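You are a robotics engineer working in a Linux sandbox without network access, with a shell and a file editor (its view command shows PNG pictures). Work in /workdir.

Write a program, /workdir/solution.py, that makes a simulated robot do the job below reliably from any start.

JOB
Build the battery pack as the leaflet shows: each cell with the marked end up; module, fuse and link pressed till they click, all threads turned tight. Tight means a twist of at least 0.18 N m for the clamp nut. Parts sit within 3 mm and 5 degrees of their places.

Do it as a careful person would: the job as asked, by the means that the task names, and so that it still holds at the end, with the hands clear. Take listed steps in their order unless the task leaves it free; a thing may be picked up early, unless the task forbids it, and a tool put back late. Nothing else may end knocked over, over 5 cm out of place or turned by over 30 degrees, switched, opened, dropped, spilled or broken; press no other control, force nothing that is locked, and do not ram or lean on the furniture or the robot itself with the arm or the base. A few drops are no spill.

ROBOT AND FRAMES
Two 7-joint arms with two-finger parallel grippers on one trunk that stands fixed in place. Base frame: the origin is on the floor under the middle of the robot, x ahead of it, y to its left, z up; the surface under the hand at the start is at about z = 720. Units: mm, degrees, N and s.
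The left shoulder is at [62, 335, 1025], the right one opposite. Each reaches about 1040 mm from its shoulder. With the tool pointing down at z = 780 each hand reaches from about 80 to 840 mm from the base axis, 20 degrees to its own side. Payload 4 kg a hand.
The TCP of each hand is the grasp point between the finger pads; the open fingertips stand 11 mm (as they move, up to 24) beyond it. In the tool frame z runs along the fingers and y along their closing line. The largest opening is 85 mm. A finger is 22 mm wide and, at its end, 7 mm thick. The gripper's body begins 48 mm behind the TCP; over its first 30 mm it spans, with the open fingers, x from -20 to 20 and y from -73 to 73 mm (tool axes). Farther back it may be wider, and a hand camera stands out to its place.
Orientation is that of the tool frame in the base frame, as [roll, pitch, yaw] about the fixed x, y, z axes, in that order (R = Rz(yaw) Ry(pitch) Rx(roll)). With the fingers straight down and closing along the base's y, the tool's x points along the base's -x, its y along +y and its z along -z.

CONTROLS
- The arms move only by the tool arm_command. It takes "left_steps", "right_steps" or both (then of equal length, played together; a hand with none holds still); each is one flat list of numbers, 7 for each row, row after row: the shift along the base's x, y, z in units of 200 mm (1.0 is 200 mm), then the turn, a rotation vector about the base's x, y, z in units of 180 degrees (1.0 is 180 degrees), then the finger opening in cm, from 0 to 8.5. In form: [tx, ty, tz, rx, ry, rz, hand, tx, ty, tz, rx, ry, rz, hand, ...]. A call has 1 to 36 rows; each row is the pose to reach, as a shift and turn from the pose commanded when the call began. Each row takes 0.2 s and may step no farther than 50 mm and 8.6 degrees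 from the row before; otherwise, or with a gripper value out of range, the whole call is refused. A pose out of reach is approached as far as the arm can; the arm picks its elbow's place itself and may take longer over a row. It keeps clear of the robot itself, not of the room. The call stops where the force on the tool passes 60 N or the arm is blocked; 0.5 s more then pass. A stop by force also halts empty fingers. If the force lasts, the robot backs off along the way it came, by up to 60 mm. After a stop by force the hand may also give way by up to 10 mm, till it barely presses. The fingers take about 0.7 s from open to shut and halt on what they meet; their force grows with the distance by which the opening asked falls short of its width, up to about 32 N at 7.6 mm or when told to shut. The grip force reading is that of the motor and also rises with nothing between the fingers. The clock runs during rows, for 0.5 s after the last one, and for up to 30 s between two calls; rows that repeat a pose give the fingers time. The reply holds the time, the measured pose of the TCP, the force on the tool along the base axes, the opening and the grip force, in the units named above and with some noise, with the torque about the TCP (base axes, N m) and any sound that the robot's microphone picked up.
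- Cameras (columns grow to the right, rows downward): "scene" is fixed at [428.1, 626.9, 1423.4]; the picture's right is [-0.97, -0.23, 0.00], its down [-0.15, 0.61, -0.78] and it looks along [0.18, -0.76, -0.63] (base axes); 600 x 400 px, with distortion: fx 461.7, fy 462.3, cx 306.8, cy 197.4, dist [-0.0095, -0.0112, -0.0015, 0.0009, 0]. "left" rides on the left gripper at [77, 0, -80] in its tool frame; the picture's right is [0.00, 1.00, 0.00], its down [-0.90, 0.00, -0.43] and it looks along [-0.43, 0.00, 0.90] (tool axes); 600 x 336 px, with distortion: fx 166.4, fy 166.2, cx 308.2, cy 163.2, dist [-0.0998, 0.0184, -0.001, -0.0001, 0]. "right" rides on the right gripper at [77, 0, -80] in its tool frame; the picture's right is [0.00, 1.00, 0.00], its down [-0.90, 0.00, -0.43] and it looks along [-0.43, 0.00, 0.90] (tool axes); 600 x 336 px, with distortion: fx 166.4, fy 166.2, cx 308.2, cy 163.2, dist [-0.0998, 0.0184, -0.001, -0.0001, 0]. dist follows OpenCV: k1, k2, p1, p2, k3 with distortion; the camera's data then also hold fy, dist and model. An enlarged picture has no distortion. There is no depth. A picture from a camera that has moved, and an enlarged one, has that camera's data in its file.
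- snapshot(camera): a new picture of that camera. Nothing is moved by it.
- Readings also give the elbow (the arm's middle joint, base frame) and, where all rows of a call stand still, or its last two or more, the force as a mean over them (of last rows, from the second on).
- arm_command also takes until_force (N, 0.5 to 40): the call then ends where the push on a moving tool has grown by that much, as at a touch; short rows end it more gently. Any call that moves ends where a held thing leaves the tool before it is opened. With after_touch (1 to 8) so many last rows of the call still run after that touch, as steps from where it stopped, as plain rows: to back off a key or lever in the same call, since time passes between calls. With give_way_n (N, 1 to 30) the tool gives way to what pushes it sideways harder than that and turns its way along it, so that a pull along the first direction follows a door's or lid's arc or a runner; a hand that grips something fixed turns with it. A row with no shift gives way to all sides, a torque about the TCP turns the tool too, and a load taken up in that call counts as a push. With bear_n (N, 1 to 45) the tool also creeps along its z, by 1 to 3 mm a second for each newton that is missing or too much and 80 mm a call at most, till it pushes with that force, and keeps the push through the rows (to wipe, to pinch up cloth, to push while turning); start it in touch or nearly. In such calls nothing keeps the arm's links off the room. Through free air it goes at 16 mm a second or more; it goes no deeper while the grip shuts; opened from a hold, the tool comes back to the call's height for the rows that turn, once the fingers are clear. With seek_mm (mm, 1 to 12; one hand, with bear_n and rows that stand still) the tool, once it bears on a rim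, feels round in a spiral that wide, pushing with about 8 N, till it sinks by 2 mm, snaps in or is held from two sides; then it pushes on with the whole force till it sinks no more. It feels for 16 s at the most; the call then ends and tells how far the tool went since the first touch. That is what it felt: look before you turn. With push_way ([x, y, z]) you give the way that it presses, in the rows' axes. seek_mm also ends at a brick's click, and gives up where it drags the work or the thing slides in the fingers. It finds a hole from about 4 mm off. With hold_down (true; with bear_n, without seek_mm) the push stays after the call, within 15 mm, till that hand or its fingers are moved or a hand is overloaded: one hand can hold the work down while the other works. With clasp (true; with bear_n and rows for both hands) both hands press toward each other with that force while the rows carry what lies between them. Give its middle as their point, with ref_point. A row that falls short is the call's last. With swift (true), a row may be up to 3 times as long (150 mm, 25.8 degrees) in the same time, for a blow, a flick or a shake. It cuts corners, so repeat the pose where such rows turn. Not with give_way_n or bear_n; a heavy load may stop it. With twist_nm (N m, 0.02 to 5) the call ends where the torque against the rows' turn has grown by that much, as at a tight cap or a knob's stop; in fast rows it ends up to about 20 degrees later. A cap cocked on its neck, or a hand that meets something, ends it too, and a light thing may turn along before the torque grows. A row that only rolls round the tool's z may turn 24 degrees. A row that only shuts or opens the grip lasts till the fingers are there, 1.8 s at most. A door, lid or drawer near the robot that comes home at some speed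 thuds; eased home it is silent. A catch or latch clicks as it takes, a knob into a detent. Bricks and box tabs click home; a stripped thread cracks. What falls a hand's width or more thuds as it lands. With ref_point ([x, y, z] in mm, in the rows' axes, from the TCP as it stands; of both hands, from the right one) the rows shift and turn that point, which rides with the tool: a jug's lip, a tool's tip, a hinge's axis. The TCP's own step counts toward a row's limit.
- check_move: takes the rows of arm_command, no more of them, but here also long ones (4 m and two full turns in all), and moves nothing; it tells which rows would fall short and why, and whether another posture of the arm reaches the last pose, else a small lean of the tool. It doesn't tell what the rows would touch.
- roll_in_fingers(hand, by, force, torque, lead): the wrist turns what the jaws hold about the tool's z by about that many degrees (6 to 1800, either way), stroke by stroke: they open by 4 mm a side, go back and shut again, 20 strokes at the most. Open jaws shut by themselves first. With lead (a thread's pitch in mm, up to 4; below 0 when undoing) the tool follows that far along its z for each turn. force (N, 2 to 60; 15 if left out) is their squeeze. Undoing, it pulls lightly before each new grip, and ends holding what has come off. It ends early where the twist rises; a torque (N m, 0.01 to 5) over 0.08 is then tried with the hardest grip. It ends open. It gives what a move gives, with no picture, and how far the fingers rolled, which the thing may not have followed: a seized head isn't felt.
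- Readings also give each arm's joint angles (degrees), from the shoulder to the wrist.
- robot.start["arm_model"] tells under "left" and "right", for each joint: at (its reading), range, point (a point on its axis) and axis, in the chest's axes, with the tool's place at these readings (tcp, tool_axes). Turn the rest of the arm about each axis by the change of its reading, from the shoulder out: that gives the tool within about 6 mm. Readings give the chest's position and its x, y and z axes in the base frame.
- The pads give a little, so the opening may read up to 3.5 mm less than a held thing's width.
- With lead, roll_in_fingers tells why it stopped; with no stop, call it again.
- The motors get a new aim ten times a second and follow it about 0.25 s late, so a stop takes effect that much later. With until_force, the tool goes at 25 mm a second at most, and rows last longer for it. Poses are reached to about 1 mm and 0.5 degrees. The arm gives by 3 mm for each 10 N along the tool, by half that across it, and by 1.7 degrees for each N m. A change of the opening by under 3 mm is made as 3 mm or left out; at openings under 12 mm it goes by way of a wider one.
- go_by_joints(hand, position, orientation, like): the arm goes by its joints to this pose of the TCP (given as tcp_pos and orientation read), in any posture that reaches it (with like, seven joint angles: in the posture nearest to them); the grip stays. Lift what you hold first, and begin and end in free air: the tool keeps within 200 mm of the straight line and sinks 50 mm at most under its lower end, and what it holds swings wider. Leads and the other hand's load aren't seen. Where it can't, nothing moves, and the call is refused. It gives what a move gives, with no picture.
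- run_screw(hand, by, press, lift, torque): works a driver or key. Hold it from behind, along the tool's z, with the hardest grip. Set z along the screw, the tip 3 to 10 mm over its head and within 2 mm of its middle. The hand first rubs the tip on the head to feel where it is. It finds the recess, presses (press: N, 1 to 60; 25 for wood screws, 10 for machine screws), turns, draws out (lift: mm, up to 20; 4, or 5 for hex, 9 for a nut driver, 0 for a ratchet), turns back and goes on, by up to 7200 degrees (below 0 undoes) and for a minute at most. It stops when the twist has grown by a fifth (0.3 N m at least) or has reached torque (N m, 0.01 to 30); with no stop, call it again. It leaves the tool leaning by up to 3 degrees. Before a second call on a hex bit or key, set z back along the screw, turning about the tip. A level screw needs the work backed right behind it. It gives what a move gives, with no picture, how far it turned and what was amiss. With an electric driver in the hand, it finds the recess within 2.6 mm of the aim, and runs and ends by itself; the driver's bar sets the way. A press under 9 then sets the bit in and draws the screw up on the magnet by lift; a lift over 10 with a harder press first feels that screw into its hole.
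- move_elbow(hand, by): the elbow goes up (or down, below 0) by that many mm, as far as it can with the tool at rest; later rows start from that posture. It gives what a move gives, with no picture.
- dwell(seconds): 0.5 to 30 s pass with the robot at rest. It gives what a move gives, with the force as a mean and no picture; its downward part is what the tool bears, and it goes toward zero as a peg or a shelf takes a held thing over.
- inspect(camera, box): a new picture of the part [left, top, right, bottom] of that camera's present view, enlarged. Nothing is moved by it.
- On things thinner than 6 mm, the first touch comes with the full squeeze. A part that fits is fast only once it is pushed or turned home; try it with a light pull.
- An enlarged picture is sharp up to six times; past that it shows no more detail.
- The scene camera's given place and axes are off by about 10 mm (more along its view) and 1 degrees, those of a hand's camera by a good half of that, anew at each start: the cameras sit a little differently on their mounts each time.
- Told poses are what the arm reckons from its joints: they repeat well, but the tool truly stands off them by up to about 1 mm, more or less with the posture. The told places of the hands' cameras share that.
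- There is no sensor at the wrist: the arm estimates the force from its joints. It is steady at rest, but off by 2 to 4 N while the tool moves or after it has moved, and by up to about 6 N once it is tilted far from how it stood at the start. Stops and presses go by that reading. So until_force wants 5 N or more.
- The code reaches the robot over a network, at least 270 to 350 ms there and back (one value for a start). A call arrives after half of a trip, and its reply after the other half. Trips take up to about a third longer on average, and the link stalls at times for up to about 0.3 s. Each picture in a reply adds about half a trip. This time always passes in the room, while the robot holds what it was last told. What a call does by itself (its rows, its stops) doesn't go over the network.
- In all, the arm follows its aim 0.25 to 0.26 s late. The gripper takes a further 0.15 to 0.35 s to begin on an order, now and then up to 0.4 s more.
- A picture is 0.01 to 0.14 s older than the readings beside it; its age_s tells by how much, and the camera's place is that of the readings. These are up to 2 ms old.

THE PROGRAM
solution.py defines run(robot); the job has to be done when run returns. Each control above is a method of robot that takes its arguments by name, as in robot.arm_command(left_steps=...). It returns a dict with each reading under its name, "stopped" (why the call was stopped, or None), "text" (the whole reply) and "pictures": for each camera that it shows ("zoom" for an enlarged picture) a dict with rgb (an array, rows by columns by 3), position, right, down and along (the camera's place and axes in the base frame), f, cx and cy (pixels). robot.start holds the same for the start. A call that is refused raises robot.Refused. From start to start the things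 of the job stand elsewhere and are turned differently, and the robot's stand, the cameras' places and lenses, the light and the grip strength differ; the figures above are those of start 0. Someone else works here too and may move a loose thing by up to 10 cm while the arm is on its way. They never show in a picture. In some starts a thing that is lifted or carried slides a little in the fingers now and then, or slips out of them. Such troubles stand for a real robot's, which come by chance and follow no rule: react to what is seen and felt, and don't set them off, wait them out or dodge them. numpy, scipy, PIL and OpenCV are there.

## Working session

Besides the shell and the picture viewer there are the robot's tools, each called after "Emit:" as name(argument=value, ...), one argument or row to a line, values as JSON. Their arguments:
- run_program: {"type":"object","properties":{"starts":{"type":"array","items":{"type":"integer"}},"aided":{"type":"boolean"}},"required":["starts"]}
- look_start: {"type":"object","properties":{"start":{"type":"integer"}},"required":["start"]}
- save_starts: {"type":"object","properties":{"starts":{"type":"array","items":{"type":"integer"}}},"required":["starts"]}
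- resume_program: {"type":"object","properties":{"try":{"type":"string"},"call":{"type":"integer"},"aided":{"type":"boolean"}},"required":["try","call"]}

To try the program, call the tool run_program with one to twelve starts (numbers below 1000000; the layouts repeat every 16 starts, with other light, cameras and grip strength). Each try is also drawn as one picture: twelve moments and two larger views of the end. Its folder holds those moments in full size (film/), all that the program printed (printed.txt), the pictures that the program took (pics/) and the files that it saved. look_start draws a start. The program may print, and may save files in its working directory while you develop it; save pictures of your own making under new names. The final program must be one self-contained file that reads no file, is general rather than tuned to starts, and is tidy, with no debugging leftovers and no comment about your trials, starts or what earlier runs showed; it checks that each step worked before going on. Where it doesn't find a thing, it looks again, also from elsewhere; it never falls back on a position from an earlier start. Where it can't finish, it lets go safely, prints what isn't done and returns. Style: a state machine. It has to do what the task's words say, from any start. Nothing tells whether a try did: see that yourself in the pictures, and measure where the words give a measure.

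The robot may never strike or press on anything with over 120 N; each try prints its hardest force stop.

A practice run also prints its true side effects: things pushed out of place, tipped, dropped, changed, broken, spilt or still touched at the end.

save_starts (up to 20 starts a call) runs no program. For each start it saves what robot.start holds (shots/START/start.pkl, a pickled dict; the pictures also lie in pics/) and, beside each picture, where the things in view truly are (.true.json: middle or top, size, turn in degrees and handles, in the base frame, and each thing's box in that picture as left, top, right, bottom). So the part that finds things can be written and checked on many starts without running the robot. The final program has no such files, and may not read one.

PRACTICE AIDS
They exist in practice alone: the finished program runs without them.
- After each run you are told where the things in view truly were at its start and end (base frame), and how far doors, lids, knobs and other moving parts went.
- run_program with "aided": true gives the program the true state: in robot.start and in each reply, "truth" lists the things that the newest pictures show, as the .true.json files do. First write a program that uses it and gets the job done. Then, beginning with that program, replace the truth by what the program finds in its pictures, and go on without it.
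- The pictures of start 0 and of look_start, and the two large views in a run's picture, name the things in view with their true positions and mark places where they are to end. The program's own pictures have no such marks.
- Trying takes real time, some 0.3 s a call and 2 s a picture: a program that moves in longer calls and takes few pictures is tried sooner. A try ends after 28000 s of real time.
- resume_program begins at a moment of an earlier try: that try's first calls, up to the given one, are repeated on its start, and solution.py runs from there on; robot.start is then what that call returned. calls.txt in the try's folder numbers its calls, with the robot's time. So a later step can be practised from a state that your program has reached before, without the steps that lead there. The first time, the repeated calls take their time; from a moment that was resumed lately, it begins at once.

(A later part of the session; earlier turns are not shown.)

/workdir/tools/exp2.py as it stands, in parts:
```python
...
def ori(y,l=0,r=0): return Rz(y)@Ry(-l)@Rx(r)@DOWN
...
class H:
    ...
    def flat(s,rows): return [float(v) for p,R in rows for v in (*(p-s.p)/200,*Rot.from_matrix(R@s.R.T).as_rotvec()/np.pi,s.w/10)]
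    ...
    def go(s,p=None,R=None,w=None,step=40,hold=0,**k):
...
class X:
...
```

View /workdir/v/a.png

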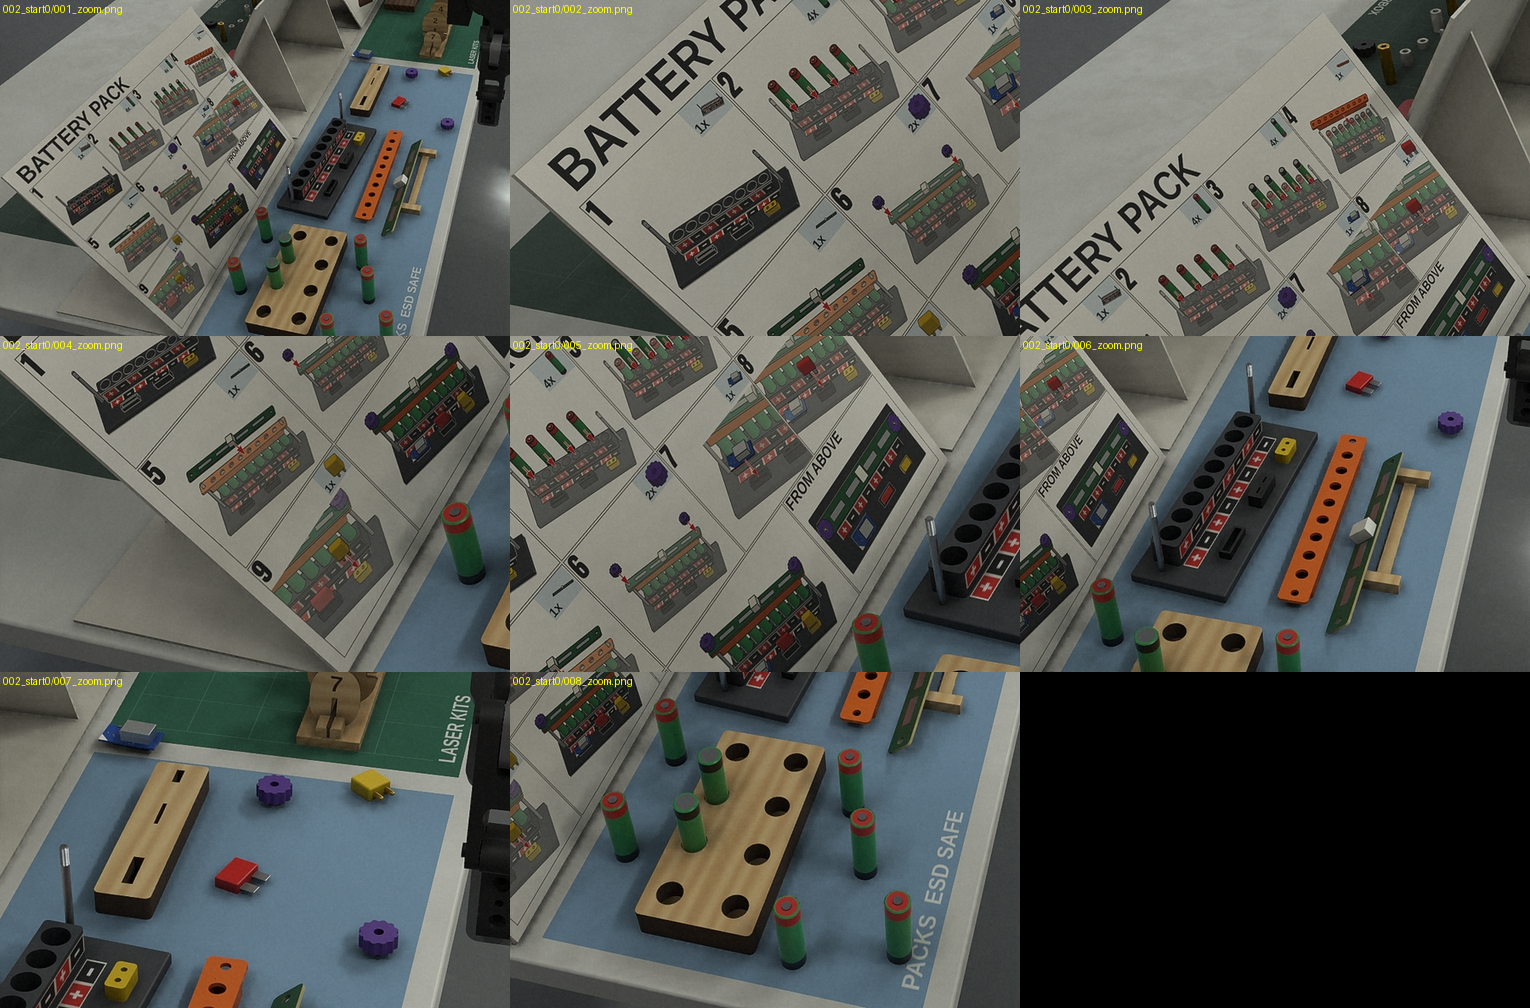

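```bash
cd /workdir; python3 - <<'E'
import json,glob,numpy as np
for s in range(16):
    T={}
    for f in glob.glob(f'shots/{s}/pics/*.true.json'):
        for t in json.load(open(f))['things']: T[(t['name'],tuple(t['centre']))]=t
    g=lambda n:[t for k,t in T.items() if k[0]==n]
    c=g('pack cradle')[0]; th=np.radians(c['yaw']+90); X=np.array([np.cos(th),np.sin(th)]); Y=np.array([-np.sin(th),np.cos(th)])
    o=np.array(c['centre'][:2])-2*X
    posts=[o+22*X+k*108*Y for k in (1,-1)]
    d=[min(np.hypot(p[0]-62,p[1]-335*q) for q in (1,-1)) for p in posts]
    f=lambda t:'(%d,%d,z%d y%d t%d)'%(*t['centre'],t['yaw'],t['tilt'])
    print(s,'cr',f(c),'posts',np.round(d),'cl',f(g('cell clamp')[0]),'st',f(g('contact strip')[0]))
    print('    cells',' '.join('%d,%d%s'%(t['centre'][0],t['centre'][1],'-' if t['tilt']>90 else ('r' if t['centre'][2]>755 else '')) for t in g('pack cell')))
    print('    nuts',' '.join('%d,%d'%tuple(t['centre'][:2]) for t in g('clamp nut')),'mod',*[f(t) for t in g('guard module')],'fuse',*[f(t) for t in g('pack fuse')],'link',*[f(t) for t in g('arming link')])
E
```

```text
0 cr (727,-100,z765 y-95 t0) posts [768. 687.] cl (635,-100,z726 y-90 t0) st (593,-80,z733 y90 t42)
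    cells 618,236 771,178 546,215 715,173- 613,99 715,127- 588,152 772,80
    nuts 545,-262 649,-423 mod (774,-475,z729 y175 t0) fuse (648,-316,z724 y73 t90) link (578,-448,z726 y50 t90)
1 cr (697,-71,z765 y-88 t0) posts [716. 677.] cl (585,-50,z726 y-90 t0) st (542,14,z738 y105 t1)
    cells 526,252 719,263 494,183 665,223- 538,159 665,177- 542,-205 715,158
    nuts 722,-289 496,-230 mod (587,-384,z729 y176 t0) fuse (598,-206,z724 y-23 t90) link (491,-164,z726 y31 t90)
2 cr (740,0,z765 y-90 t0) posts [734. 734.] cl (650,-5,z726 y-95 t0) st (547,7,z738 y-86 t0)
    cells 635,364 775,344 561,203 715,273- 603,262 715,227- 568,160 773,165
    nuts 626,-210 533,-215 mod (628,-338,z729 y-96 t0) fuse (702,-377,z724 y-12 t90) link (765,-219,z726 y128 t90)
3 cr (667,-118,z765 y-94 t0) posts [710. 627.] cl (585,-100,z726 y-90 t0) st (514,-54,z738 y77 t0)
    cells 515,192 720,234 615,173r 665,173- 560,204 665,127- 599,39 729,66
    nuts 538,-366 732,-376 mod (517,-296,z729 y-166 t0) fuse (580,-298,z724 y38 t90) link (716,-488,z726 y43 t90)
4 cr (745,-1,z765 y-91 t0) posts [741. 737.] cl (638,-4,z726 y-89 t0) st (579,-6,z738 y-111 t1)
    cells 540,303 771,337 585,274 710,276- 549,175 711,230- 608,182 774,187
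    nuts 592,-296 608,-234 mod (735,-429,z729 y-82 t0) fuse (551,-205,z724 y128 t90) link (701,-427,z726 y91 t90)
5 cr (730,-120,z765 y-92 t0) posts [763. 692.] cl (635,-100,z726 y-90 t0) st (594,-105,z738 y79 t1)
    cells 610,246 772,192 542,169 715,173- 597,120 715,127- 554,113 776,41
    nuts 666,-376 511,-99 mod (539,-393,z729 y-80 t0) fuse (596,-314,z724 y71 t90) link (633,-261,z726 y109 t90)
6 cr (731,85,z765 y-89 t0) posts [702. 758.] cl (635,100,z726 y-90 t0) st (569,113,z734 y-116 t5)
    cells 559,329 776,438 581,419 711,353- 602,317 710,307- 547,258 778,244
    nuts 759,-270 642,-124 mod (616,-57,z729 y38 t0) fuse (554,-58,z724 y-21 t90) link (594,-194,z726 y25 t90)
7 cr (744,-9,z765 y-94 t0) posts [748. 727.] cl (659,-32,z726 y-90 t0) st (570,32,z739 y-73 t14)
    cells 596,329 770,339 563,245 714,275- 666,226r 716,229- 604,199 779,168
    nuts 646,-351 623,-259 mod (622,-197,z729 y3 t0) fuse (553,-219,z724 y-42 t90) link (597,-120,z726 y55 t90)
8 cr (731,-66,z765 y-94 t0) posts [756. 700.] cl (635,-50,z726 y-90 t0) st (544,-245,z728 y-81 t0)
    cells 532,197 786,285 606,108 715,223- 559,121 715,177- 598,200 778,84
    nuts 517,4 660,-365 mod (771,-323,z729 y-164 t0) fuse (651,-239,z724 y-102 t90) link (723,-428,z726 y-166 t90)
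9 cr (690,-20,z765 y-95 t0) posts [703. 671.] cl (597,15,z726 y-92 t0) st (501,-39,z737 y-82 t6)
    cells 506,336 704,365 491,243 665,273- 615,227r 665,227- 530,180 675,143
    nuts 614,-183 544,-283 mod (708,-376,z729 y-153 t0) fuse (600,-257,z724 y46 t90) link (725,-188,z726 y154 t90)
10 cr (733,40,z765 y-94 t0) posts [724. 733.] cl (631,-1,z726 y82 t0) st (619,-7,z738 y-100 t2)
    cells 575,354 743,394 618,324 715,323- 588,224 715,277- 633,171 772,256
    nuts 671,-200 776,-230 mod (527,-162,z729 y60 t0) fuse (620,-161,z724 y-129 t90) link (631,-304,z726 y171 t90)
11 cr (685,-115,z765 y-91 t0) posts [723. 651.] cl (593,-156,z726 y-82 t0) st (544,-134,z734 y-86 t24)
    cells 492,239 714,145 503,158 665,173- 541,129 665,127- 585,18 710,49
    nuts 494,-429 514,29 mod (478,-268,z729 y-78 t0) fuse (585,-385,z724 y52 t90) link (595,-448,z726 y-29 t90)
12 cr (726,-61,z765 y-89 t0) posts [740. 706.] cl (642,-78,z726 y-92 t0) st (574,-57,z738 y-100 t0)
    cells 552,284 593,262 596,221 715,223- 620,156 715,177- 591,107 773,91
    nuts 595,-362 586,-298 mod (669,-312,z729 y9 t0) fuse (748,-462,z724 y-29 t90) link (717,-401,z726 y136 t90)
13 cr (742,93,z765 y-90 t0) posts [713. 770.] cl (612,101,z726 y-95 t0) st (573,352,z728 y72 t0)
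    cells 659,439r 782,401 660,393r 710,394- 661,347r 711,348- 667,239 777,315
    nuts 565,-216 625,-108 mod (567,24,z729 y32 t35) fuse (757,-320,z724 y-57 t90) link (639,-202,z726 y-153 t90)
14 cr (690,0,z765 y-90 t0) posts [687. 687.] cl (597,19,z726 y-94 t0) st (504,-16,z738 y-89 t0)
    cells 489,292 713,323 497,250 665,273- 510,202 665,227- 527,155 717,183
    nuts 738,-162 700,-406 mod (601,-265,z729 y-34 t0) fuse (723,-259,z724 y-101 t90) link (518,-172,z726 y-44 t90)
15 cr (744,-9,z765 y-90 t0) posts [741. 735.] cl (635,0,z726 y-90 t0) st (603,-76,z736 y112 t15)
    cells 542,183 775,255 659,295r 709,292- 538,272 706,246- 596,239 697,149
    nuts 604,-253 518,-108 mod (680,-365,z729 y68 t0) fuse (741,-380,z724 y-163 t90) link (622,-341,z726 y-28 t90)
```

```bash
cd /workdir
python3 - <<'E'
import pickle,numpy as np
from scipy.spatial.transform import Rotation as Rot
np.set_printoptions(precision=3,suppress=True)
L=pickle.load(open('runs/006_start0/log.pkl','rb'))
for l in [L[0],L[3],L[15],L[16]]:
    p=l['pic']; R=Rot.from_euler('xyz',l['last']['right_orientation'],degrees=True).as_matrix()
    print(np.round(l['box']),{k:v for k,v in p.items() if k in('f','cx','cy','age_s')},p['rgb'].shape,R.T@p['along'],R.T@p['right'],R.T@(p['position']-np.array(l['last']['right_tcp_pos'])))
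E
cat runs/007_start14/printed.txt | cut -c1-330 | tail -30; cat runs/009_start0/printed.txt | cut -c1-400 | tail -20
```

```text
go l [705.6  13.2 888.1] err [ 0.2  0.4 -1.8] rot0.2 F [-2.0, 0.6, -2.2] w 29.7 J [ 10  60 -51  59  58  64 133] t 120.5 # 68  ['stops so far: 2, the hardest at 93 N']
CELL 6
go l [660.7 272.5 878.7] err [ 0.1  1.1 -1.3] rot0.3 F [-2.3, 0.8, -2.5] w 40.3 J [-15  46 -45  88  58  53 109] t 123.2 # 70  ['stops so far: 2, the hardest at 93 N']
go l [661.1 271.  796.6] err [ 0.5 -0.4 -1.3] rot0.4 F [-1.0, 0.6, -2.3] w 38.1 J [-12  53 -39  92  67  44  99] t 125.5 # 71  ['heard: thud', 'stops so far: 2, the hardest at 93 N']
go l [661.5 271.4 796.9] err [ 0.9  0.  -1. ] rot0.4 F [-0.2, 1.2, 1.3] w 18.5 J [-12  53 -39  91  66  45  99] t 127.5 # 72  ['heard: thud, thud', 'stops so far: 2, the hardest at 93 N']
go l [661.  271.9 887.9] err [0.4 0.5 0. ] rot0.3 F [-0.2, 2.7, -3.0] w 18.5 J [-15  46 -46  87  57  54 110] t 128.9 # 73  ['stops so far: 2, the hardest at 93 N']
go l [706.1 -34.2 879.9] err [ 0.7  1.  -0.1] rot0.3 F [-0.6, 1.8, -2.2] w 18.5 J [ 15  63 -51  52  59  66 132] t 132.1 # 74  ['stops so far: 2, the hardest at 93 N']
go l [705.5 -34.5 830.1] err [ 0.1  0.7 -0.8] rot0.2 F [-0.9, 1.3, -1.1] w 18.5 J [ 15  66 -48  55  61  61 129] t 133.3 # 75  ['stops so far: 2, the hardest at 93 N']
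go l [705.7 -34.8 819.9] err [0.3 0.4 0. ] rot0.3 F [-0.8, 1.1, -2.2] w 18.5 J [ 15  67 -48  56  61  60 128] t 136.5 # 77  ['stops so far: 2, the hardest at 93 N']
go l [705.9 -35.3 818.5] err [ 0.5 -0.1 -1.4] rot0.3 F [-1.1, 1.2, -2.5] w 29.7 J [ 16  67 -48  56  62  60 128] t 138.7 # 78  ['stops so far: 2, the hardest at 93 N']
go l [704.7 -35.6 888.6] err [-0.7 -0.4 -1.3] rot0.2 F [-0.8, 1.1, -2.7] w 29.7 J [ 16  63 -51  51  59  68 132] t 140.0 # 79  ['stops so far: 2, the hardest at 93 N']
CELL 7
go l [660.7 225.9 879. ] err [ 0.1  0.5 -1. ] rot0.3 F [-1.3, 0.8, -2.9] w 40.3 J [ -9  47 -45  86  58  55 105] t 142.8 # 81  ['stops so far: 2, the hardest at 93 N']
go l [661.4 225.1 795.9] err [ 0.8 -0.3 -2. ] rot0.3 F [-1.3, 2.0, -3.2] w 40.3 J [ -7  54 -40  89  66  48  96] t 144.2 # 82  ['stops so far: 2, the hardest at 93 N']
go l [661.3 225.5 796.1] err [ 0.7  0.1 -1.8] rot0.3 F [-1.9, 2.2, -0.1] w 18.5 J [ -7  54 -40  89  66  48  97] t 146.6 # 83  ['stops so far: 2, the hardest at 93 N']
go l [660.7 225.9 887.7] err [ 0.1  0.5 -0.2] rot0.4 F [-0.7, 3.4, -3.4] w 18.5 J [ -9  47 -46  84  57  57 106] t 148.0 # 84  ['stops so far: 2, the hardest at 93 N']
go l [706.4 -81.9 879.4] err [ 1.   1.3 -0.6] rot0.5 F [-1.8, 2.4, -3.3] w 18.5 J [ 22  66 -49  43  59  69 133] t 150.6 # 85  ['stops so far: 2, the hardest at 93 N']
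go l [706.4 -82.8 830.3] err [ 1.   0.4 -0.6] rot0.2 F [-2.2, 1.4, -1.4] w 18.5 J [ 22  69 -47  45  60  64 131] t 151.8 # 86  ['stops so far: 2, the hardest at 93 N']
go l [705.6 -83.5 818.7] err [ 0.2 -0.3 -1.2] rot0.2 F [-0.9, 2.2, -0.7] w 18.5 J [ 22  70 -48  46  61  64 130] t 154.4 # 88  ['stops so far: 2, the hardest at 93 N']
go l [706.  -83.3 818.3] err [ 0.6 -0.1 -1.6] rot0.2 F [-1.2, 2.6, -1.1] w 29.7 J [ 22  70 -48  46  62  64 130] t 156.4 # 89  ['stops so far: 2, the hardest at 93 N']
go l [705.8 -83.7 888.3] err [ 0.4 -0.5 -1.6] rot0.2 F [-0.4, 2.5, -4.5] w 29.7 J [ 23  66 -49  40  58  71 134] t 157.7 # 90  ['stops so far: 2, the hardest at 93 N']
   truth pack cell [249.0, 179.0, 9.0] 114.0 90 [-1.0, 19.0]
   truth pack cell [695.0, 264.0, 729.0] -155.0 90 [716.0, 742.0]
   truth pack cell [427.0, 309.0, 9.0] 143.0 90 [-2.0, 21.0]
   truth pack cell [569.0, 216.0, 758.0] -67.0 180 [726.0, 791.0]
   truth pack cell [403.0, 55.0, 9.0] -111.0 90 [-4.0, 22.0]
   truth pack cell [578.0, 170.0, 758.0] -84.0 180 [726.0, 791.0]
   truth pack cell [705.0, -77.0, 868.0] -143.0 39 [835.0, 902.0]
   truth pack cell [772.0, 160.0, 729.0] -175.0 90 [718.0, 740.0]
   truth pack cradle [680.0, -158.0, 881.0] -96.0 38 [816.0, 946.0]
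Traceback (most recent call last):
  File "solution.py", line 76, in run
    R.go([480,-60,1000],ori(-90,-75)); R.go([480,-60,1000],ori(-90,-105)); R.zat(P+[-10,0,90],1.6)
                                       ~~~~^^^^^^^^^^^^^^^^^^^^^^^^^^^^^^
  File "solution.py", line 36, in go
    s.x.call('arm_command',**{s.n+'_steps':s.flat(part)},**k); s.p,s.R=part[-1]
    ~~~~~~~~^^^^^^^^^^^^^^^^^^^^^^^^^^^^^^^^^^^^^^^^^^^^^^^^^
  File "solution.py", line 56, in call
    def call(s,f,**k): s.n+=1; s.last=getattr(s.r,f)(**k); return s.last
                                      ~~~~~~~~~~~~~~^^^^^
Refused: row 1 steps farther than a row can; nothing movedTraceback (most recent call last):
  File "<stdin>", line 6, in <module>
KeyError: 'last'
```

```bash
cd /workdir; python3 - <<'E'
import pickle,numpy as np
from scipy.spatial.transform import Rotation as Rot
np.set_printoptions(precision=3,suppress=True)
L=pickle.load(open('runs/010_start0/log.pkl','rb'))
for l in L[:5]:
    p=l['pic']; R=Rot.from_euler('xyz',l['last']['right_orientation'],degrees=True).as_matrix()
    print(l['cam'],np.round(l['box']),{k:v for k,v in p.items() if k in('f','cx','cy','age_s')},p['rgb'].shape,R.T@p['along'],R.T@p['right'],R.T@(p['position']-np.array(l['last']['right_tcp_pos'])))
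L=pickle.load(open('runs/006_start0/log.pkl','rb'))
print(L[0].keys())
for l in [L[0],L[3],L[15],L[16]]:
    p=l['pic']; print(np.round(l['box']),{k:v for k,v in p.items() if k!='rgb'})
E
sed -n 1,22p runs/007_start14/printed.txt | cut -c1-420
```

```text
right [115.   0. 490. 210.] {'f': 228.5, 'cx': 308.0, 'cy': 258.0, 'age_s': 0.053} (332, 600, 3) [-0.43   0.     0.903] [-0.001  1.    -0.001] [ 75.916   0.437 -79.548]
right [192.  25. 423. 155.] {'f': 380.3, 'cx': 301.0, 'cy': 351.5, 'age_s': 0.035} (332, 600, 3) [-0.429  0.002  0.903] [-0.001  1.    -0.003] [ 76.278   0.384 -79.698]
right [192.  25. 423. 155.] {'f': 380.3, 'cx': 301.7, 'cy': 351.5, 'age_s': 0.031} (332, 600, 3) [-0.429  0.     0.903] [-0.001  1.    -0.001] [ 76.282   0.518 -79.597]
right [192.  25. 423. 155.] {'f': 380.3, 'cx': 301.7, 'cy': 351.5, 'age_s': 0.043} (332, 600, 3) [-0.429  0.     0.903] [-0.001  1.    -0.001] [ 76.282   0.518 -79.597]
right [192.  25. 423. 155.] {'f': 380.3, 'cx': 301.0, 'cy': 351.5, 'age_s': 0.036} (332, 600, 3) [-0.429  0.002  0.903] [-0.001  1.    -0.003] [ 76.282   0.384 -79.598]
dict_keys(['cam', 'box', 'pic', 'pose', 'name'])
[172.  87. 444. 240.] {'position': array([599.5, -93.4, 922. ]), 'right': array([0.176, 0.984, 0.001]), 'down': array([ 0.968, -0.173,  0.18 ]), 'along': array([ 0.177, -0.031, -0.984]), 'f': 330.2, 'cx': 300.6, 'cy': 164.7, 'age_s': 0.038}
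[172.  87. 444. 240.] {'position': array([690.1, -33.2, 905.6]), 'right': array([ 0.767, -0.641, -0.002]), 'down': array([-0.579, -0.694,  0.428]), 'along': array([-0.276, -0.327, -0.904]), 'f': 330.2, 'cx': 299.9, 'cy': 164.7, 'age_s': 0.022}
[226. 186. 326. 242.] {'position': array([ 660.6, -409.5,  925.9]), 'right': array([ 0.174,  0.985, -0.001]), 'down': array([ 0.954, -0.169,  0.248]), 'along': array([ 0.244, -0.044, -0.969]), 'f': 919.9, 'cx': 490.0, 'cy': -128.6, 'age_s': 0.034}
[257. 135. 357. 191.] {'position': array([ 645.3, -451.6,  836.5]), 'right': array([0.174, 0.985, 0.004]), 'down': array([ 0.629, -0.115,  0.769]), 'along': array([ 0.757, -0.131, -0.639]), 'f': 973.1, 'cx': 306.3, 'cy': 164.7, 'age_s': 0.046}
go r [ 449.7 -400.3 1049.8] err [-0.3 -0.3 -0.2] rot0.4 F [0.5, -0.5, -0.2] w 85.1 J [-45  18 -47  91  13  77 147] t 1.9 # 1  
CELL 0
go l [522.  155.1 880.5] err [-0.3  0.1  0.5] rot0.2 F [-0.2, 0.8, 1.3] w 40.0 J [ -9  37 -52 110  62  45 101] t 4.0 # 2  
go l [522.6 155.2 792.9] err [0.3 0.2 1. ] rot0.3 F [-1.7, 0.3, 1.7] w 40.0 J [ -1  45 -40 114  80  36  84] t 6.2 # 3  
go l [523.  155.3 792.6] err [0.7 0.3 0.7] rot0.2 F [-1.2, 0.3, 2.1] w 18.5 J [ -1  45 -40 114  80  36  84] t 8.4 # 4  
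go l [522.5 154.9 881.6] err [ 0.2 -0.1 -0.3] rot0.3 F [-1.2, 1.3, 0.0] w 18.5 J [ -9  37 -52 110  62  45 102] t 10.6 # 5  
go l [706.   84.5 879.3] err [ 0.6 -0.3 -0.7] rot0.2 F [0.6, 0.7, -0.4] w 18.5 J [  0  57 -52  69  59  58 134] t 12.6 # 6  
go l [705.6  84.5 830.5] err [ 0.2 -0.3 -0.4] rot0.2 F [-1.5, 1.4, 0.6] w 18.5 J [  0  60 -50  72  62  54 130] t 13.8 # 7  
go l [705.4  83.8 826.7] err [ 0.  -1.   6.8] rot0.2 F [-1.1, 1.7, 1.5] w 18.5 J [  0  61 -50  72  63  53 130] t 16.4 # 9 stopped in row 6 (left hand): the force on the tool changed by as much as was asked; the commanded pose now lies on the row's line, as far along as the tool got ["stopped in row 6 (left hand): the force on the tool changed by as much as was asked; the commanded pose now lies on the row's line, as 
go l [705.5  83.1 808.5] err [  0.1  -0.7 -18.2] rot2.0 F [-0.2, -0.2, 2.4] w 18.5 J [  2  62 -47  72  64  53 128] t 23.5 # 10 stopped in row 2 (left hand): it sank and bears again, or is held from two sides; the commanded pose is now the measured one ['the left tool went since the first touch: [-0.1, -1.0, -18.3]', 'stopped in row 2 (left hand): it sank and bears again, or is held from two sides; the commanded pose 
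go l [705.5  83.1 808.4] err [ 0.   0.  19.9] rot0.0 F [-0.5, 0.2, 2.6] w 18.5 J [  2  62 -47  72  64  53 128] t 25.1 # 11 stopped in row 4 (left hand): the force on the tool changed by as much as was asked; the commanded pose now lies on the row's line, as far along as the tool got ["stopped in row 4 (left hand): the force on the tool changed by as much as was asked; the commanded pose now lies on the row's line, as
go l [705.7  83.2 807.4] err [ 0.2  0.1 -1. ] rot0.2 F [-1.0, 0.9, -0.6] w 29.7 J [  3  62 -47  72  64  53 128] t 27.4 # 12  
go l [705.3  83.3 877.6] err [-0.2  0.2 -0.8] rot0.2 F [-0.8, 2.1, -2.2] w 29.7 J [  2  57 -50  68  59  60 133] t 28.6 # 13  
CELL 1
go l [504.6 202.5 879.3] err [-0.7  0.5 -0.7] rot0.5 F [-2.6, 2.0, -0.4] w 39.5 J [-15  32 -50 117  62  38 104] t 31.0 # 15  
go l [519.1 199.6 861.6] err [13.8 -2.4 69.7] rot4.3 F [-1.9, 2.5, 0.9] w 39.5 J [ -8  34 -44 117  71  38  95] t 32.5 # 16 stopped in row 3 (left hand): the force on the tool passed its limit at 63 N (the readings are from after the stop); the commanded pose is now the measured one ['stops so far: 1, the hardest at 63 N', 'stopped in row 3 (left hand): the force on the tool passed its limit at 63 N (the readings are 
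go l [519.  200.2 864.8] err [-0.1  0.6  3.2] rot0.3 F [-2.3, 1.9, 5.2] w 17.9 J [ -9  34 -45 117  70  38  96] t 34.5 # 17  ['stops so far: 1, the hardest at 63 N']
go l [517.8 200.5 952.3] err [-1.3  0.9  0.7] rot0.6 F [0.7, 1.0, -2.8] w 17.9 J [-18  26 -56 110  52  47 115] t 35.9 # 18  ['stops so far: 1, the hardest at 63 N']
go l [706.   36.5 882.3] err [-0.9 -0.3  2.3] rot0.7 F [-1.1, 1.5, -1.2] w 17.9 J [  6  59 -50  63  57  61 133] t 38.9 # 19  ['stops so far: 1, the hardest at 63 N']
go l [705.6  37.  832.3] err [-1.3  0.2  1.4] rot0.6 F [-2.1, 1.6, -1.4] w 17.9 J [  6  62 -48  66  60  55 129] t 40.1 # 20  ['stops so far: 1, the hardest at 63 N']
go l [706.4  37.1 821.3] err [-0.5  0.3  1.4] rot0.6 F [-1.8, 1.2, -2.4] w 17.9 J [  7  62 -47  66  60  54 129] t 42.6 # 22  ['stops so far: 1, the hardest at 63 N']
go l [706.6  37.3 821.3] err [-0.3  0.5  1.4] rot0.4 F [-1.9, 1.6, -2.6] w 29.7 J [  7  62 -47  66  61  54 129] t 44.7 # 23  ['stops so far: 1, the hardest at 63 N']
```

```bash
cd /workdir; cat > /tmp/e.py <<'E'
def run(robot):
    x=X(robot); L=x.L; R=x.R
    t=time.time()
    for box in ([200,20,400,220],[250,20,350,320],[0,0,600,336],[100,100,500,180],[-50,-20,300,200]):
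        try:
            r=robot.inspect(camera='left',box=box); z=r['pictures']['zoom']; print(box,z['rgb'].shape,z['f'],z['cx'],z['cy'],z['along'].tolist(),z['position'].tolist())
        except robot.Refused as e: print(box,e)
    print([k for k in r.keys()], time.time()-t)
    def chk(h,path):
        rows=[]; p0,R0=h.p,h.R
        for p,Rr in path: rows.append((np.array(p,float),Rr))
        t=time.time(); r=robot.check_move(**{h.n+'_steps':h.flat(rows)}); print(list(r.keys())[:4],r['text'][:600],'%.2f'%(time.time()-t))
    chk(L,[([600,0,900],ori(90,0)),([760,0,830],ori(90,-35))])
    chk(L,[([600,0,900],ori(90,0)),([790,0,830],ori(90,-35))])
    chk(L,[([600,200,900],ori(-90,0))])
    chk(L,[([500,200,800],ori(-10,45))])
    L.go([600,0,900],ori(90,0)); L.go([760,0,880],ori(90,-35))
    t=time.time(); robot.dwell(seconds=20); print('dwell',time.time()-t, time.time()%10000)
E
cat tools/exp2.py /tmp/e.py > solution.py
```

```text
(no output)
```

Emit:
run_program(
  starts=[4,5,6],
  aided=true,
)

```text
start 4: the program ran to its end; ended at 30 s after 12 calls; force stops 0; side effects: none; picture: runs/011_start4/film.png
truly, at the start (base frame, mm): pack cradle middle [745.0, -1.0, 765.0], turned -91.0 degrees; pack cell middle [540.0, 303.0, 752.0], turned 74.0 degrees; pack cell middle [771.0, 337.0, 752.0], turned -174.0 degrees; pack cell middle [585.0, 274.0, 752.0], turned -71.0 degrees; pack cell middle [710.0, 276.0, 758.0], turned -89.0 degrees; pack cell middle [549.0, 175.0, 752.0], turned 116.0 degrees; pack cell middle [711.0, 230.0, 758.0], turned -89.0 degrees; pack cell middle [608.0, 182.0, 752.0], turned 132.0 degrees; pack cell middle [774.0, 187.0, 752.0], turned -109.0 degrees; cell clamp middle [638.0, -4.0, 726.0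], turned -89.0 degrees; contact strip middle [579.0, -6.0, 738.0], turned -111.0 degrees; clamp nut middle [592.0, -296.0, 727.0], turned 87.0 degrees; clamp nut middle [608.0, -234.0, 727.0], turned 50.0 degrees; guard module middle [735.0, -429.0, 729.0], turned -82.0 degrees; pack fuse middle [551.0, -205.0, 724.0], turned 128.0 degrees; arming link middle [701.0, -427.0, 726.0], turned 91.0 degrees
truly, at the end (base frame, mm): pack cradle middle [745.0, -1.0, 765.0], turned -91.0 degrees; pack cell middle [540.0, 303.0, 752.0], turned 74.0 degrees; pack cell middle [771.0, 337.0, 752.0], turned -174.0 degrees; pack cell middle [585.0, 274.0, 752.0], turned -71.0 degrees; pack cell middle [710.0, 276.0, 758.0], turned -89.0 degrees; pack cell middle [549.0, 175.0, 752.0], turned 116.0 degrees; pack cell middle [711.0, 230.0, 758.0], turned -89.0 degrees; pack cell middle [608.0, 182.0, 752.0], turned 132.0 degrees; pack cell middle [774.0, 187.0, 752.0], turned -109.0 degrees; cell clamp middle [638.0, -4.0, 726.0], turned -89.0 degrees; contact strip middle [579.0, -6.0, 738.0], turned -111.0 degrees; clamp nut middle [592.0, -296.0, 727.0], turned 87.0 degrees; clamp nut middle [608.0, -234.0, 727.0], turned 50.0 degrees; guard module middle [735.0, -429.0, 729.0], turned -82.0 degrees; pack fuse middle [551.0, -205.0, 724.0], turned 128.0 degrees; arming link middle [701.0, -427.0, 726.0], turned 91.0 degrees
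[200, 20, 400, 220] (332, 600, 3) 251.2 314.3 241.0 [0.4296, 0.0008, -0.903] [446.4, 151.5, 1102.4]
[250, 20, 350, 320] (332, 600, 3) 167.4 309.2 156.6 [0.4299, 0.0005, -0.9028] [446.5, 151.3, 1102.4]
[0, 0, 600, 336] (332, 600, 3) 148.3 305.5 159.6 [0.4299, 0.0005, -0.9028] [446.5, 151.3, 1102.4]
[100, 100, 500, 180] (332, 600, 3) 217.8 313.4 200.3 [0.43, 0.0005, -0.9028] [446.5, 151.3, 1102.4]
[-50, -20, 300, 200] -50 is not a number from 0 to 600
['stopped', 'text', '1.31 times; it has an f, cx and cy of its own', 'truth', 'pictures'] 2.3723320960998535
['stopped', 'text', 'every row is in reach', 'truth'] every row is in reach 0.45
['stopped', 'text', 'left hand would fall short', 'truth'] left hand would fall short: row 2 (row 2: joint 4 at its end (1 is at the shoulder); short by 17.0 mm and 3.0 degrees; no clear posture reaches the last pose from here; it does with the tool turned by [0.0, -12.0, 9.0] degrees about the base axes) 0.40
['stopped', 'text', 'left hand would fall short', 'truth'] left hand would fall short: row 1 (row 1: joint 6, 7 at its end (1 is at the shoulder); short by 49.0 mm and 29.0 degrees; another posture of the arm reaches the last pose) 0.33
['stopped', 'text', 'every row is in reach', 'truth'] every row is in reach 0.23
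go l [600.   -0.4 899.8] err [ 0.  -0.4 -0.2] rot0.2 F [0.3, 0.9, 0.6] w 85.1 J [29 52 -5 53  4 76 56] t 7.0 # 1  
go l [759.4  -0.3 880.2] err [-0.6 -0.3  0.2] rot0.1 F [-0.3, -0.1, 0.8] w 85.1 J [  9  74 -21  20 -14  79  78] t 9.0 # 2  
dwell 11.878621339797974 170.3087682723999

start 5: the program ran to its end; ended at 29 s after 12 calls; force stops 0; side effects: none; picture: runs/011_start5/film.png
truly, at the start (base frame, mm): pack cradle middle [730.0, -120.0, 765.0], turned -92.0 degrees; pack cell middle [610.0, 246.0, 752.0], turned -156.0 degrees; pack cell middle [772.0, 192.0, 752.0], turned -142.0 degrees; pack cell middle [542.0, 169.0, 752.0], turned 173.0 degrees; pack cell middle [715.0, 173.0, 758.0], turned -90.0 degrees; pack cell middle [597.0, 120.0, 752.0], turned -107.0 degrees; pack cell middle [715.0, 127.0, 758.0], turned -90.0 degrees; pack cell middle [554.0, 113.0, 752.0], turned 100.0 degrees; pack cell middle [776.0, 41.0, 752.0], turned 161.0 degrees; cell clamp middle [635.0, -100.0, 726.0], turned -90.0 degrees; contact strip middle [594.0, -105.0, 738.0], turned 79.0 degrees; clamp nut middle [666.0, -376.0, 727.0], turned -127.0 degrees; clamp nut middle [511.0, -99.0, 727.0], turned -130.0 degrees; guard module middle [539.0, -393.0, 729.0], turned -80.0 degrees; pack fuse middle [596.0, -314.0, 724.0], turned 71.0 degrees; arming link middle [633.0, -261.0, 726.0], turned 109.0 degrees
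truly, at the end (base frame, mm): pack cradle middle [730.0, -120.0, 765.0], turned -92.0 degrees; pack cell middle [610.0, 246.0, 752.0], turned -156.0 degrees; pack cell middle [772.0, 192.0, 752.0], turned -142.0 degrees; pack cell middle [542.0, 169.0, 752.0], turned 173.0 degrees; pack cell middle [715.0, 173.0, 758.0], turned -90.0 degrees; pack cell middle [597.0, 120.0, 752.0], turned -107.0 degrees; pack cell middle [715.0, 127.0, 758.0], turned -90.0 degrees; pack cell middle [554.0, 113.0, 752.0], turned 100.0 degrees; pack cell middle [776.0, 41.0, 752.0], turned 161.0 degrees; cell clamp middle [635.0, -100.0, 726.0], turned -90.0 degrees; contact strip middle [594.0, -105.0, 738.0], turned 79.0 degrees; clamp nut middle [666.0, -376.0, 727.0], turned -127.0 degrees; clamp nut middle [511.0, -99.0, 727.0], turned -130.0 degrees; guard module middle [539.0, -393.0, 729.0], turned -80.0 degrees; pack fuse middle [596.0, -314.0, 724.0], turned 71.0 degrees; arming link middle [633.0, -261.0, 726.0], turned 109.0 degrees
[200, 20, 400, 220] (332, 600, 3) 251.2 314.3 241.0 [0.4302, -0.0004, -0.9027] [352.4, 161.1, 1154.4]
[250, 20, 350, 320] (332, 600, 3) 167.4 309.2 156.6 [0.4301, -0.0001, -0.9028] [352.3, 161.1, 1154.4]
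[0, 0, 600, 336] (332, 600, 3) 148.3 305.5 159.6 [0.4302, -0.0001, -0.9028] [352.3, 161.1, 1154.4]
[100, 100, 500, 180] (332, 600, 3) 217.8 313.4 200.3 [0.4302, -0.0001, -0.9027] [352.3, 161.1, 1154.4]
[-50, -20, 300, 200] -50 is not a number from 0 to 600
['stopped', 'text', '1.31 times; it has an f, cx and cy of its own', 'truth', 'pictures'] 2.106238603591919
['stopped', 'text', 'every row is in reach', 'truth'] every row is in reach 0.40
['stopped', 'text', 'left hand would fall short', 'truth'] left hand would fall short: row 2 (row 2: joint 4 at its end (1 is at the shoulder); short by 18.0 mm and 3.0 degrees; no clear posture reaches the last pose from here; it does with the tool turned by [0.0, -12.0, 9.0] degrees about the base axes) 0.43
['stopped', 'text', 'left hand would fall short', 'truth'] left hand would fall short: row 1 (row 1: joint 6, 7 at its end (1 is at the shoulder); short by 68.0 mm and 25.0 degrees; another posture of the arm reaches the last pose) 0.28
['stopped', 'text', 'every row is in reach', 'truth'] every row is in reach 0.19
go l [600.4   0.3 899.4] err [ 0.4  0.3 -0.6] rot0.1 F [0.4, 0.3, 0.9] w 85.1 J [28 52 -9 53  7 76 55] t 6.5 # 1  
go l [760.2   0.1 879.7] err [ 0.2  0.1 -0.3] rot0.2 F [0.3, -0.9, -1.2] w 85.1 J [  9  75 -25  18 -10  80  77] t 8.5 # 2  
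dwell 10.821695566177368 168.8144612312317

start 6: the program ran to its end; ended at 31 s after 12 calls; force stops 0; side effects: none; picture: runs/011_start6/film.png
truly, at the start (base frame, mm): pack cradle middle [731.0, 85.0, 765.0], turned -89.0 degrees; pack cell middle [559.0, 329.0, 752.0], turned -148.0 degrees; pack cell middle [776.0, 438.0, 752.0], turned -122.0 degrees; pack cell middle [581.0, 419.0, 752.0], turned -151.0 degrees; pack cell middle [711.0, 353.0, 758.0], turned -91.0 degrees; pack cell middle [602.0, 317.0, 752.0], turned 117.0 degrees; pack cell middle [710.0, 307.0, 758.0], turned -91.0 degrees; pack cell middle [547.0, 258.0, 752.0], turned 81.0 degrees; pack cell middle [778.0, 244.0, 752.0], turned -109.0 degrees; cell clamp middle [635.0, 100.0, 726.0], turned -90.0 degrees; contact strip middle [569.0, 113.0, 734.0], turned -116.0 degrees; clamp nut middle [759.0, -270.0, 727.0], turned 168.0 degrees; clamp nut middle [642.0, -124.0, 727.0], turned 84.0 degrees; guard module middle [616.0, -57.0, 729.0], turned 38.0 degrees; pack fuse middle [554.0, -58.0, 724.0], turned -21.0 degrees; arming link middle [594.0, -194.0, 726.0], turned 25.0 degrees
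truly, at the end (base frame, mm): pack cradle middle [731.0, 85.0, 765.0], turned -89.0 degrees; pack cell middle [559.0, 329.0, 752.0], turned -148.0 degrees; pack cell middle [776.0, 438.0, 752.0], turned -122.0 degrees; pack cell middle [581.0, 419.0, 752.0], turned -151.0 degrees; pack cell middle [711.0, 353.0, 758.0], turned -91.0 degrees; pack cell middle [602.0, 317.0, 752.0], turned 117.0 degrees; pack cell middle [710.0, 307.0, 758.0], turned -91.0 degrees; pack cell middle [547.0, 258.0, 752.0], turned 81.0 degrees; pack cell middle [778.0, 244.0, 752.0], turned -109.0 degrees; cell clamp middle [635.0, 100.0, 726.0], turned -90.0 degrees; contact strip middle [569.0, 113.0, 734.0], turned -116.0 degrees; clamp nut middle [759.0, -270.0, 727.0], turned 168.0 degrees; clamp nut middle [642.0, -124.0, 727.0], turned 84.0 degrees; guard module middle [616.0, -57.0, 729.0], turned 38.0 degrees; pack fuse middle [554.0, -58.0, 724.0], turned -21.0 degrees; arming link middle [594.0, -194.0, 726.0], turned 25.0 degrees
[200, 20, 400, 220] (332, 600, 3) 251.2 314.3 241.0 [0.4323, -0.0016, -0.9018] [379.9, 293.5, 1128.1]
[250, 20, 350, 320] (332, 600, 3) 167.4 309.2 156.6 [0.4321, -0.0016, -0.9019] [379.9, 293.4, 1128.1]
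[0, 0, 600, 336] (332, 600, 3) 148.3 305.5 159.6 [0.4321, -0.0016, -0.9019] [379.9, 293.4, 1128.1]
[100, 100, 500, 180] (332, 600, 3) 217.8 313.4 200.3 [0.4321, -0.0016, -0.9019] [379.9, 293.4, 1128.1]
[-50, -20, 300, 200] -50 is not a number from 0 to 600
['stopped', 'text', '1.31 times; it has an f, cx and cy of its own', 'truth', 'pictures'] 2.5365750789642334
['stopped', 'text', 'every row is in reach', 'truth'] every row is in reach 0.54
['stopped', 'text', 'left hand would fall short', 'truth'] left hand would fall short: row 2 (row 2: joint 4 at its end (1 is at the shoulder); short by 17.0 mm and 3.0 degrees; no clear posture reaches the last pose from here; it does with the tool turned by [0.0, -12.0, 9.0] degrees about the base axes) 0.40
['stopped', 'text', 'left hand would fall short', 'truth'] left hand would fall short: row 1 (row 1: joint 6, 7 at its end (1 is at the shoulder); short by 71.0 mm and 28.0 degrees; another posture of the arm reaches the last pose) 0.34
['stopped', 'text', 'every row is in reach', 'truth'] every row is in reach 0.26
go l [599.8  -0.4 900.4] err [-0.2 -0.4  0.4] rot0.4 F [1.0, 0.3, 1.0] w 85.3 J [ 20  55 -31  52  26  78  45] t 7.6 # 1  
go l [760.    0.4 879.1] err [ 0.   0.4 -0.9] rot0.1 F [1.5, -0.1, 0.7] w 85.3 J [  7  77 -46  18  10  79  74] t 9.6 # 2  
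dwell 11.295094728469849 169.9116005897522
```

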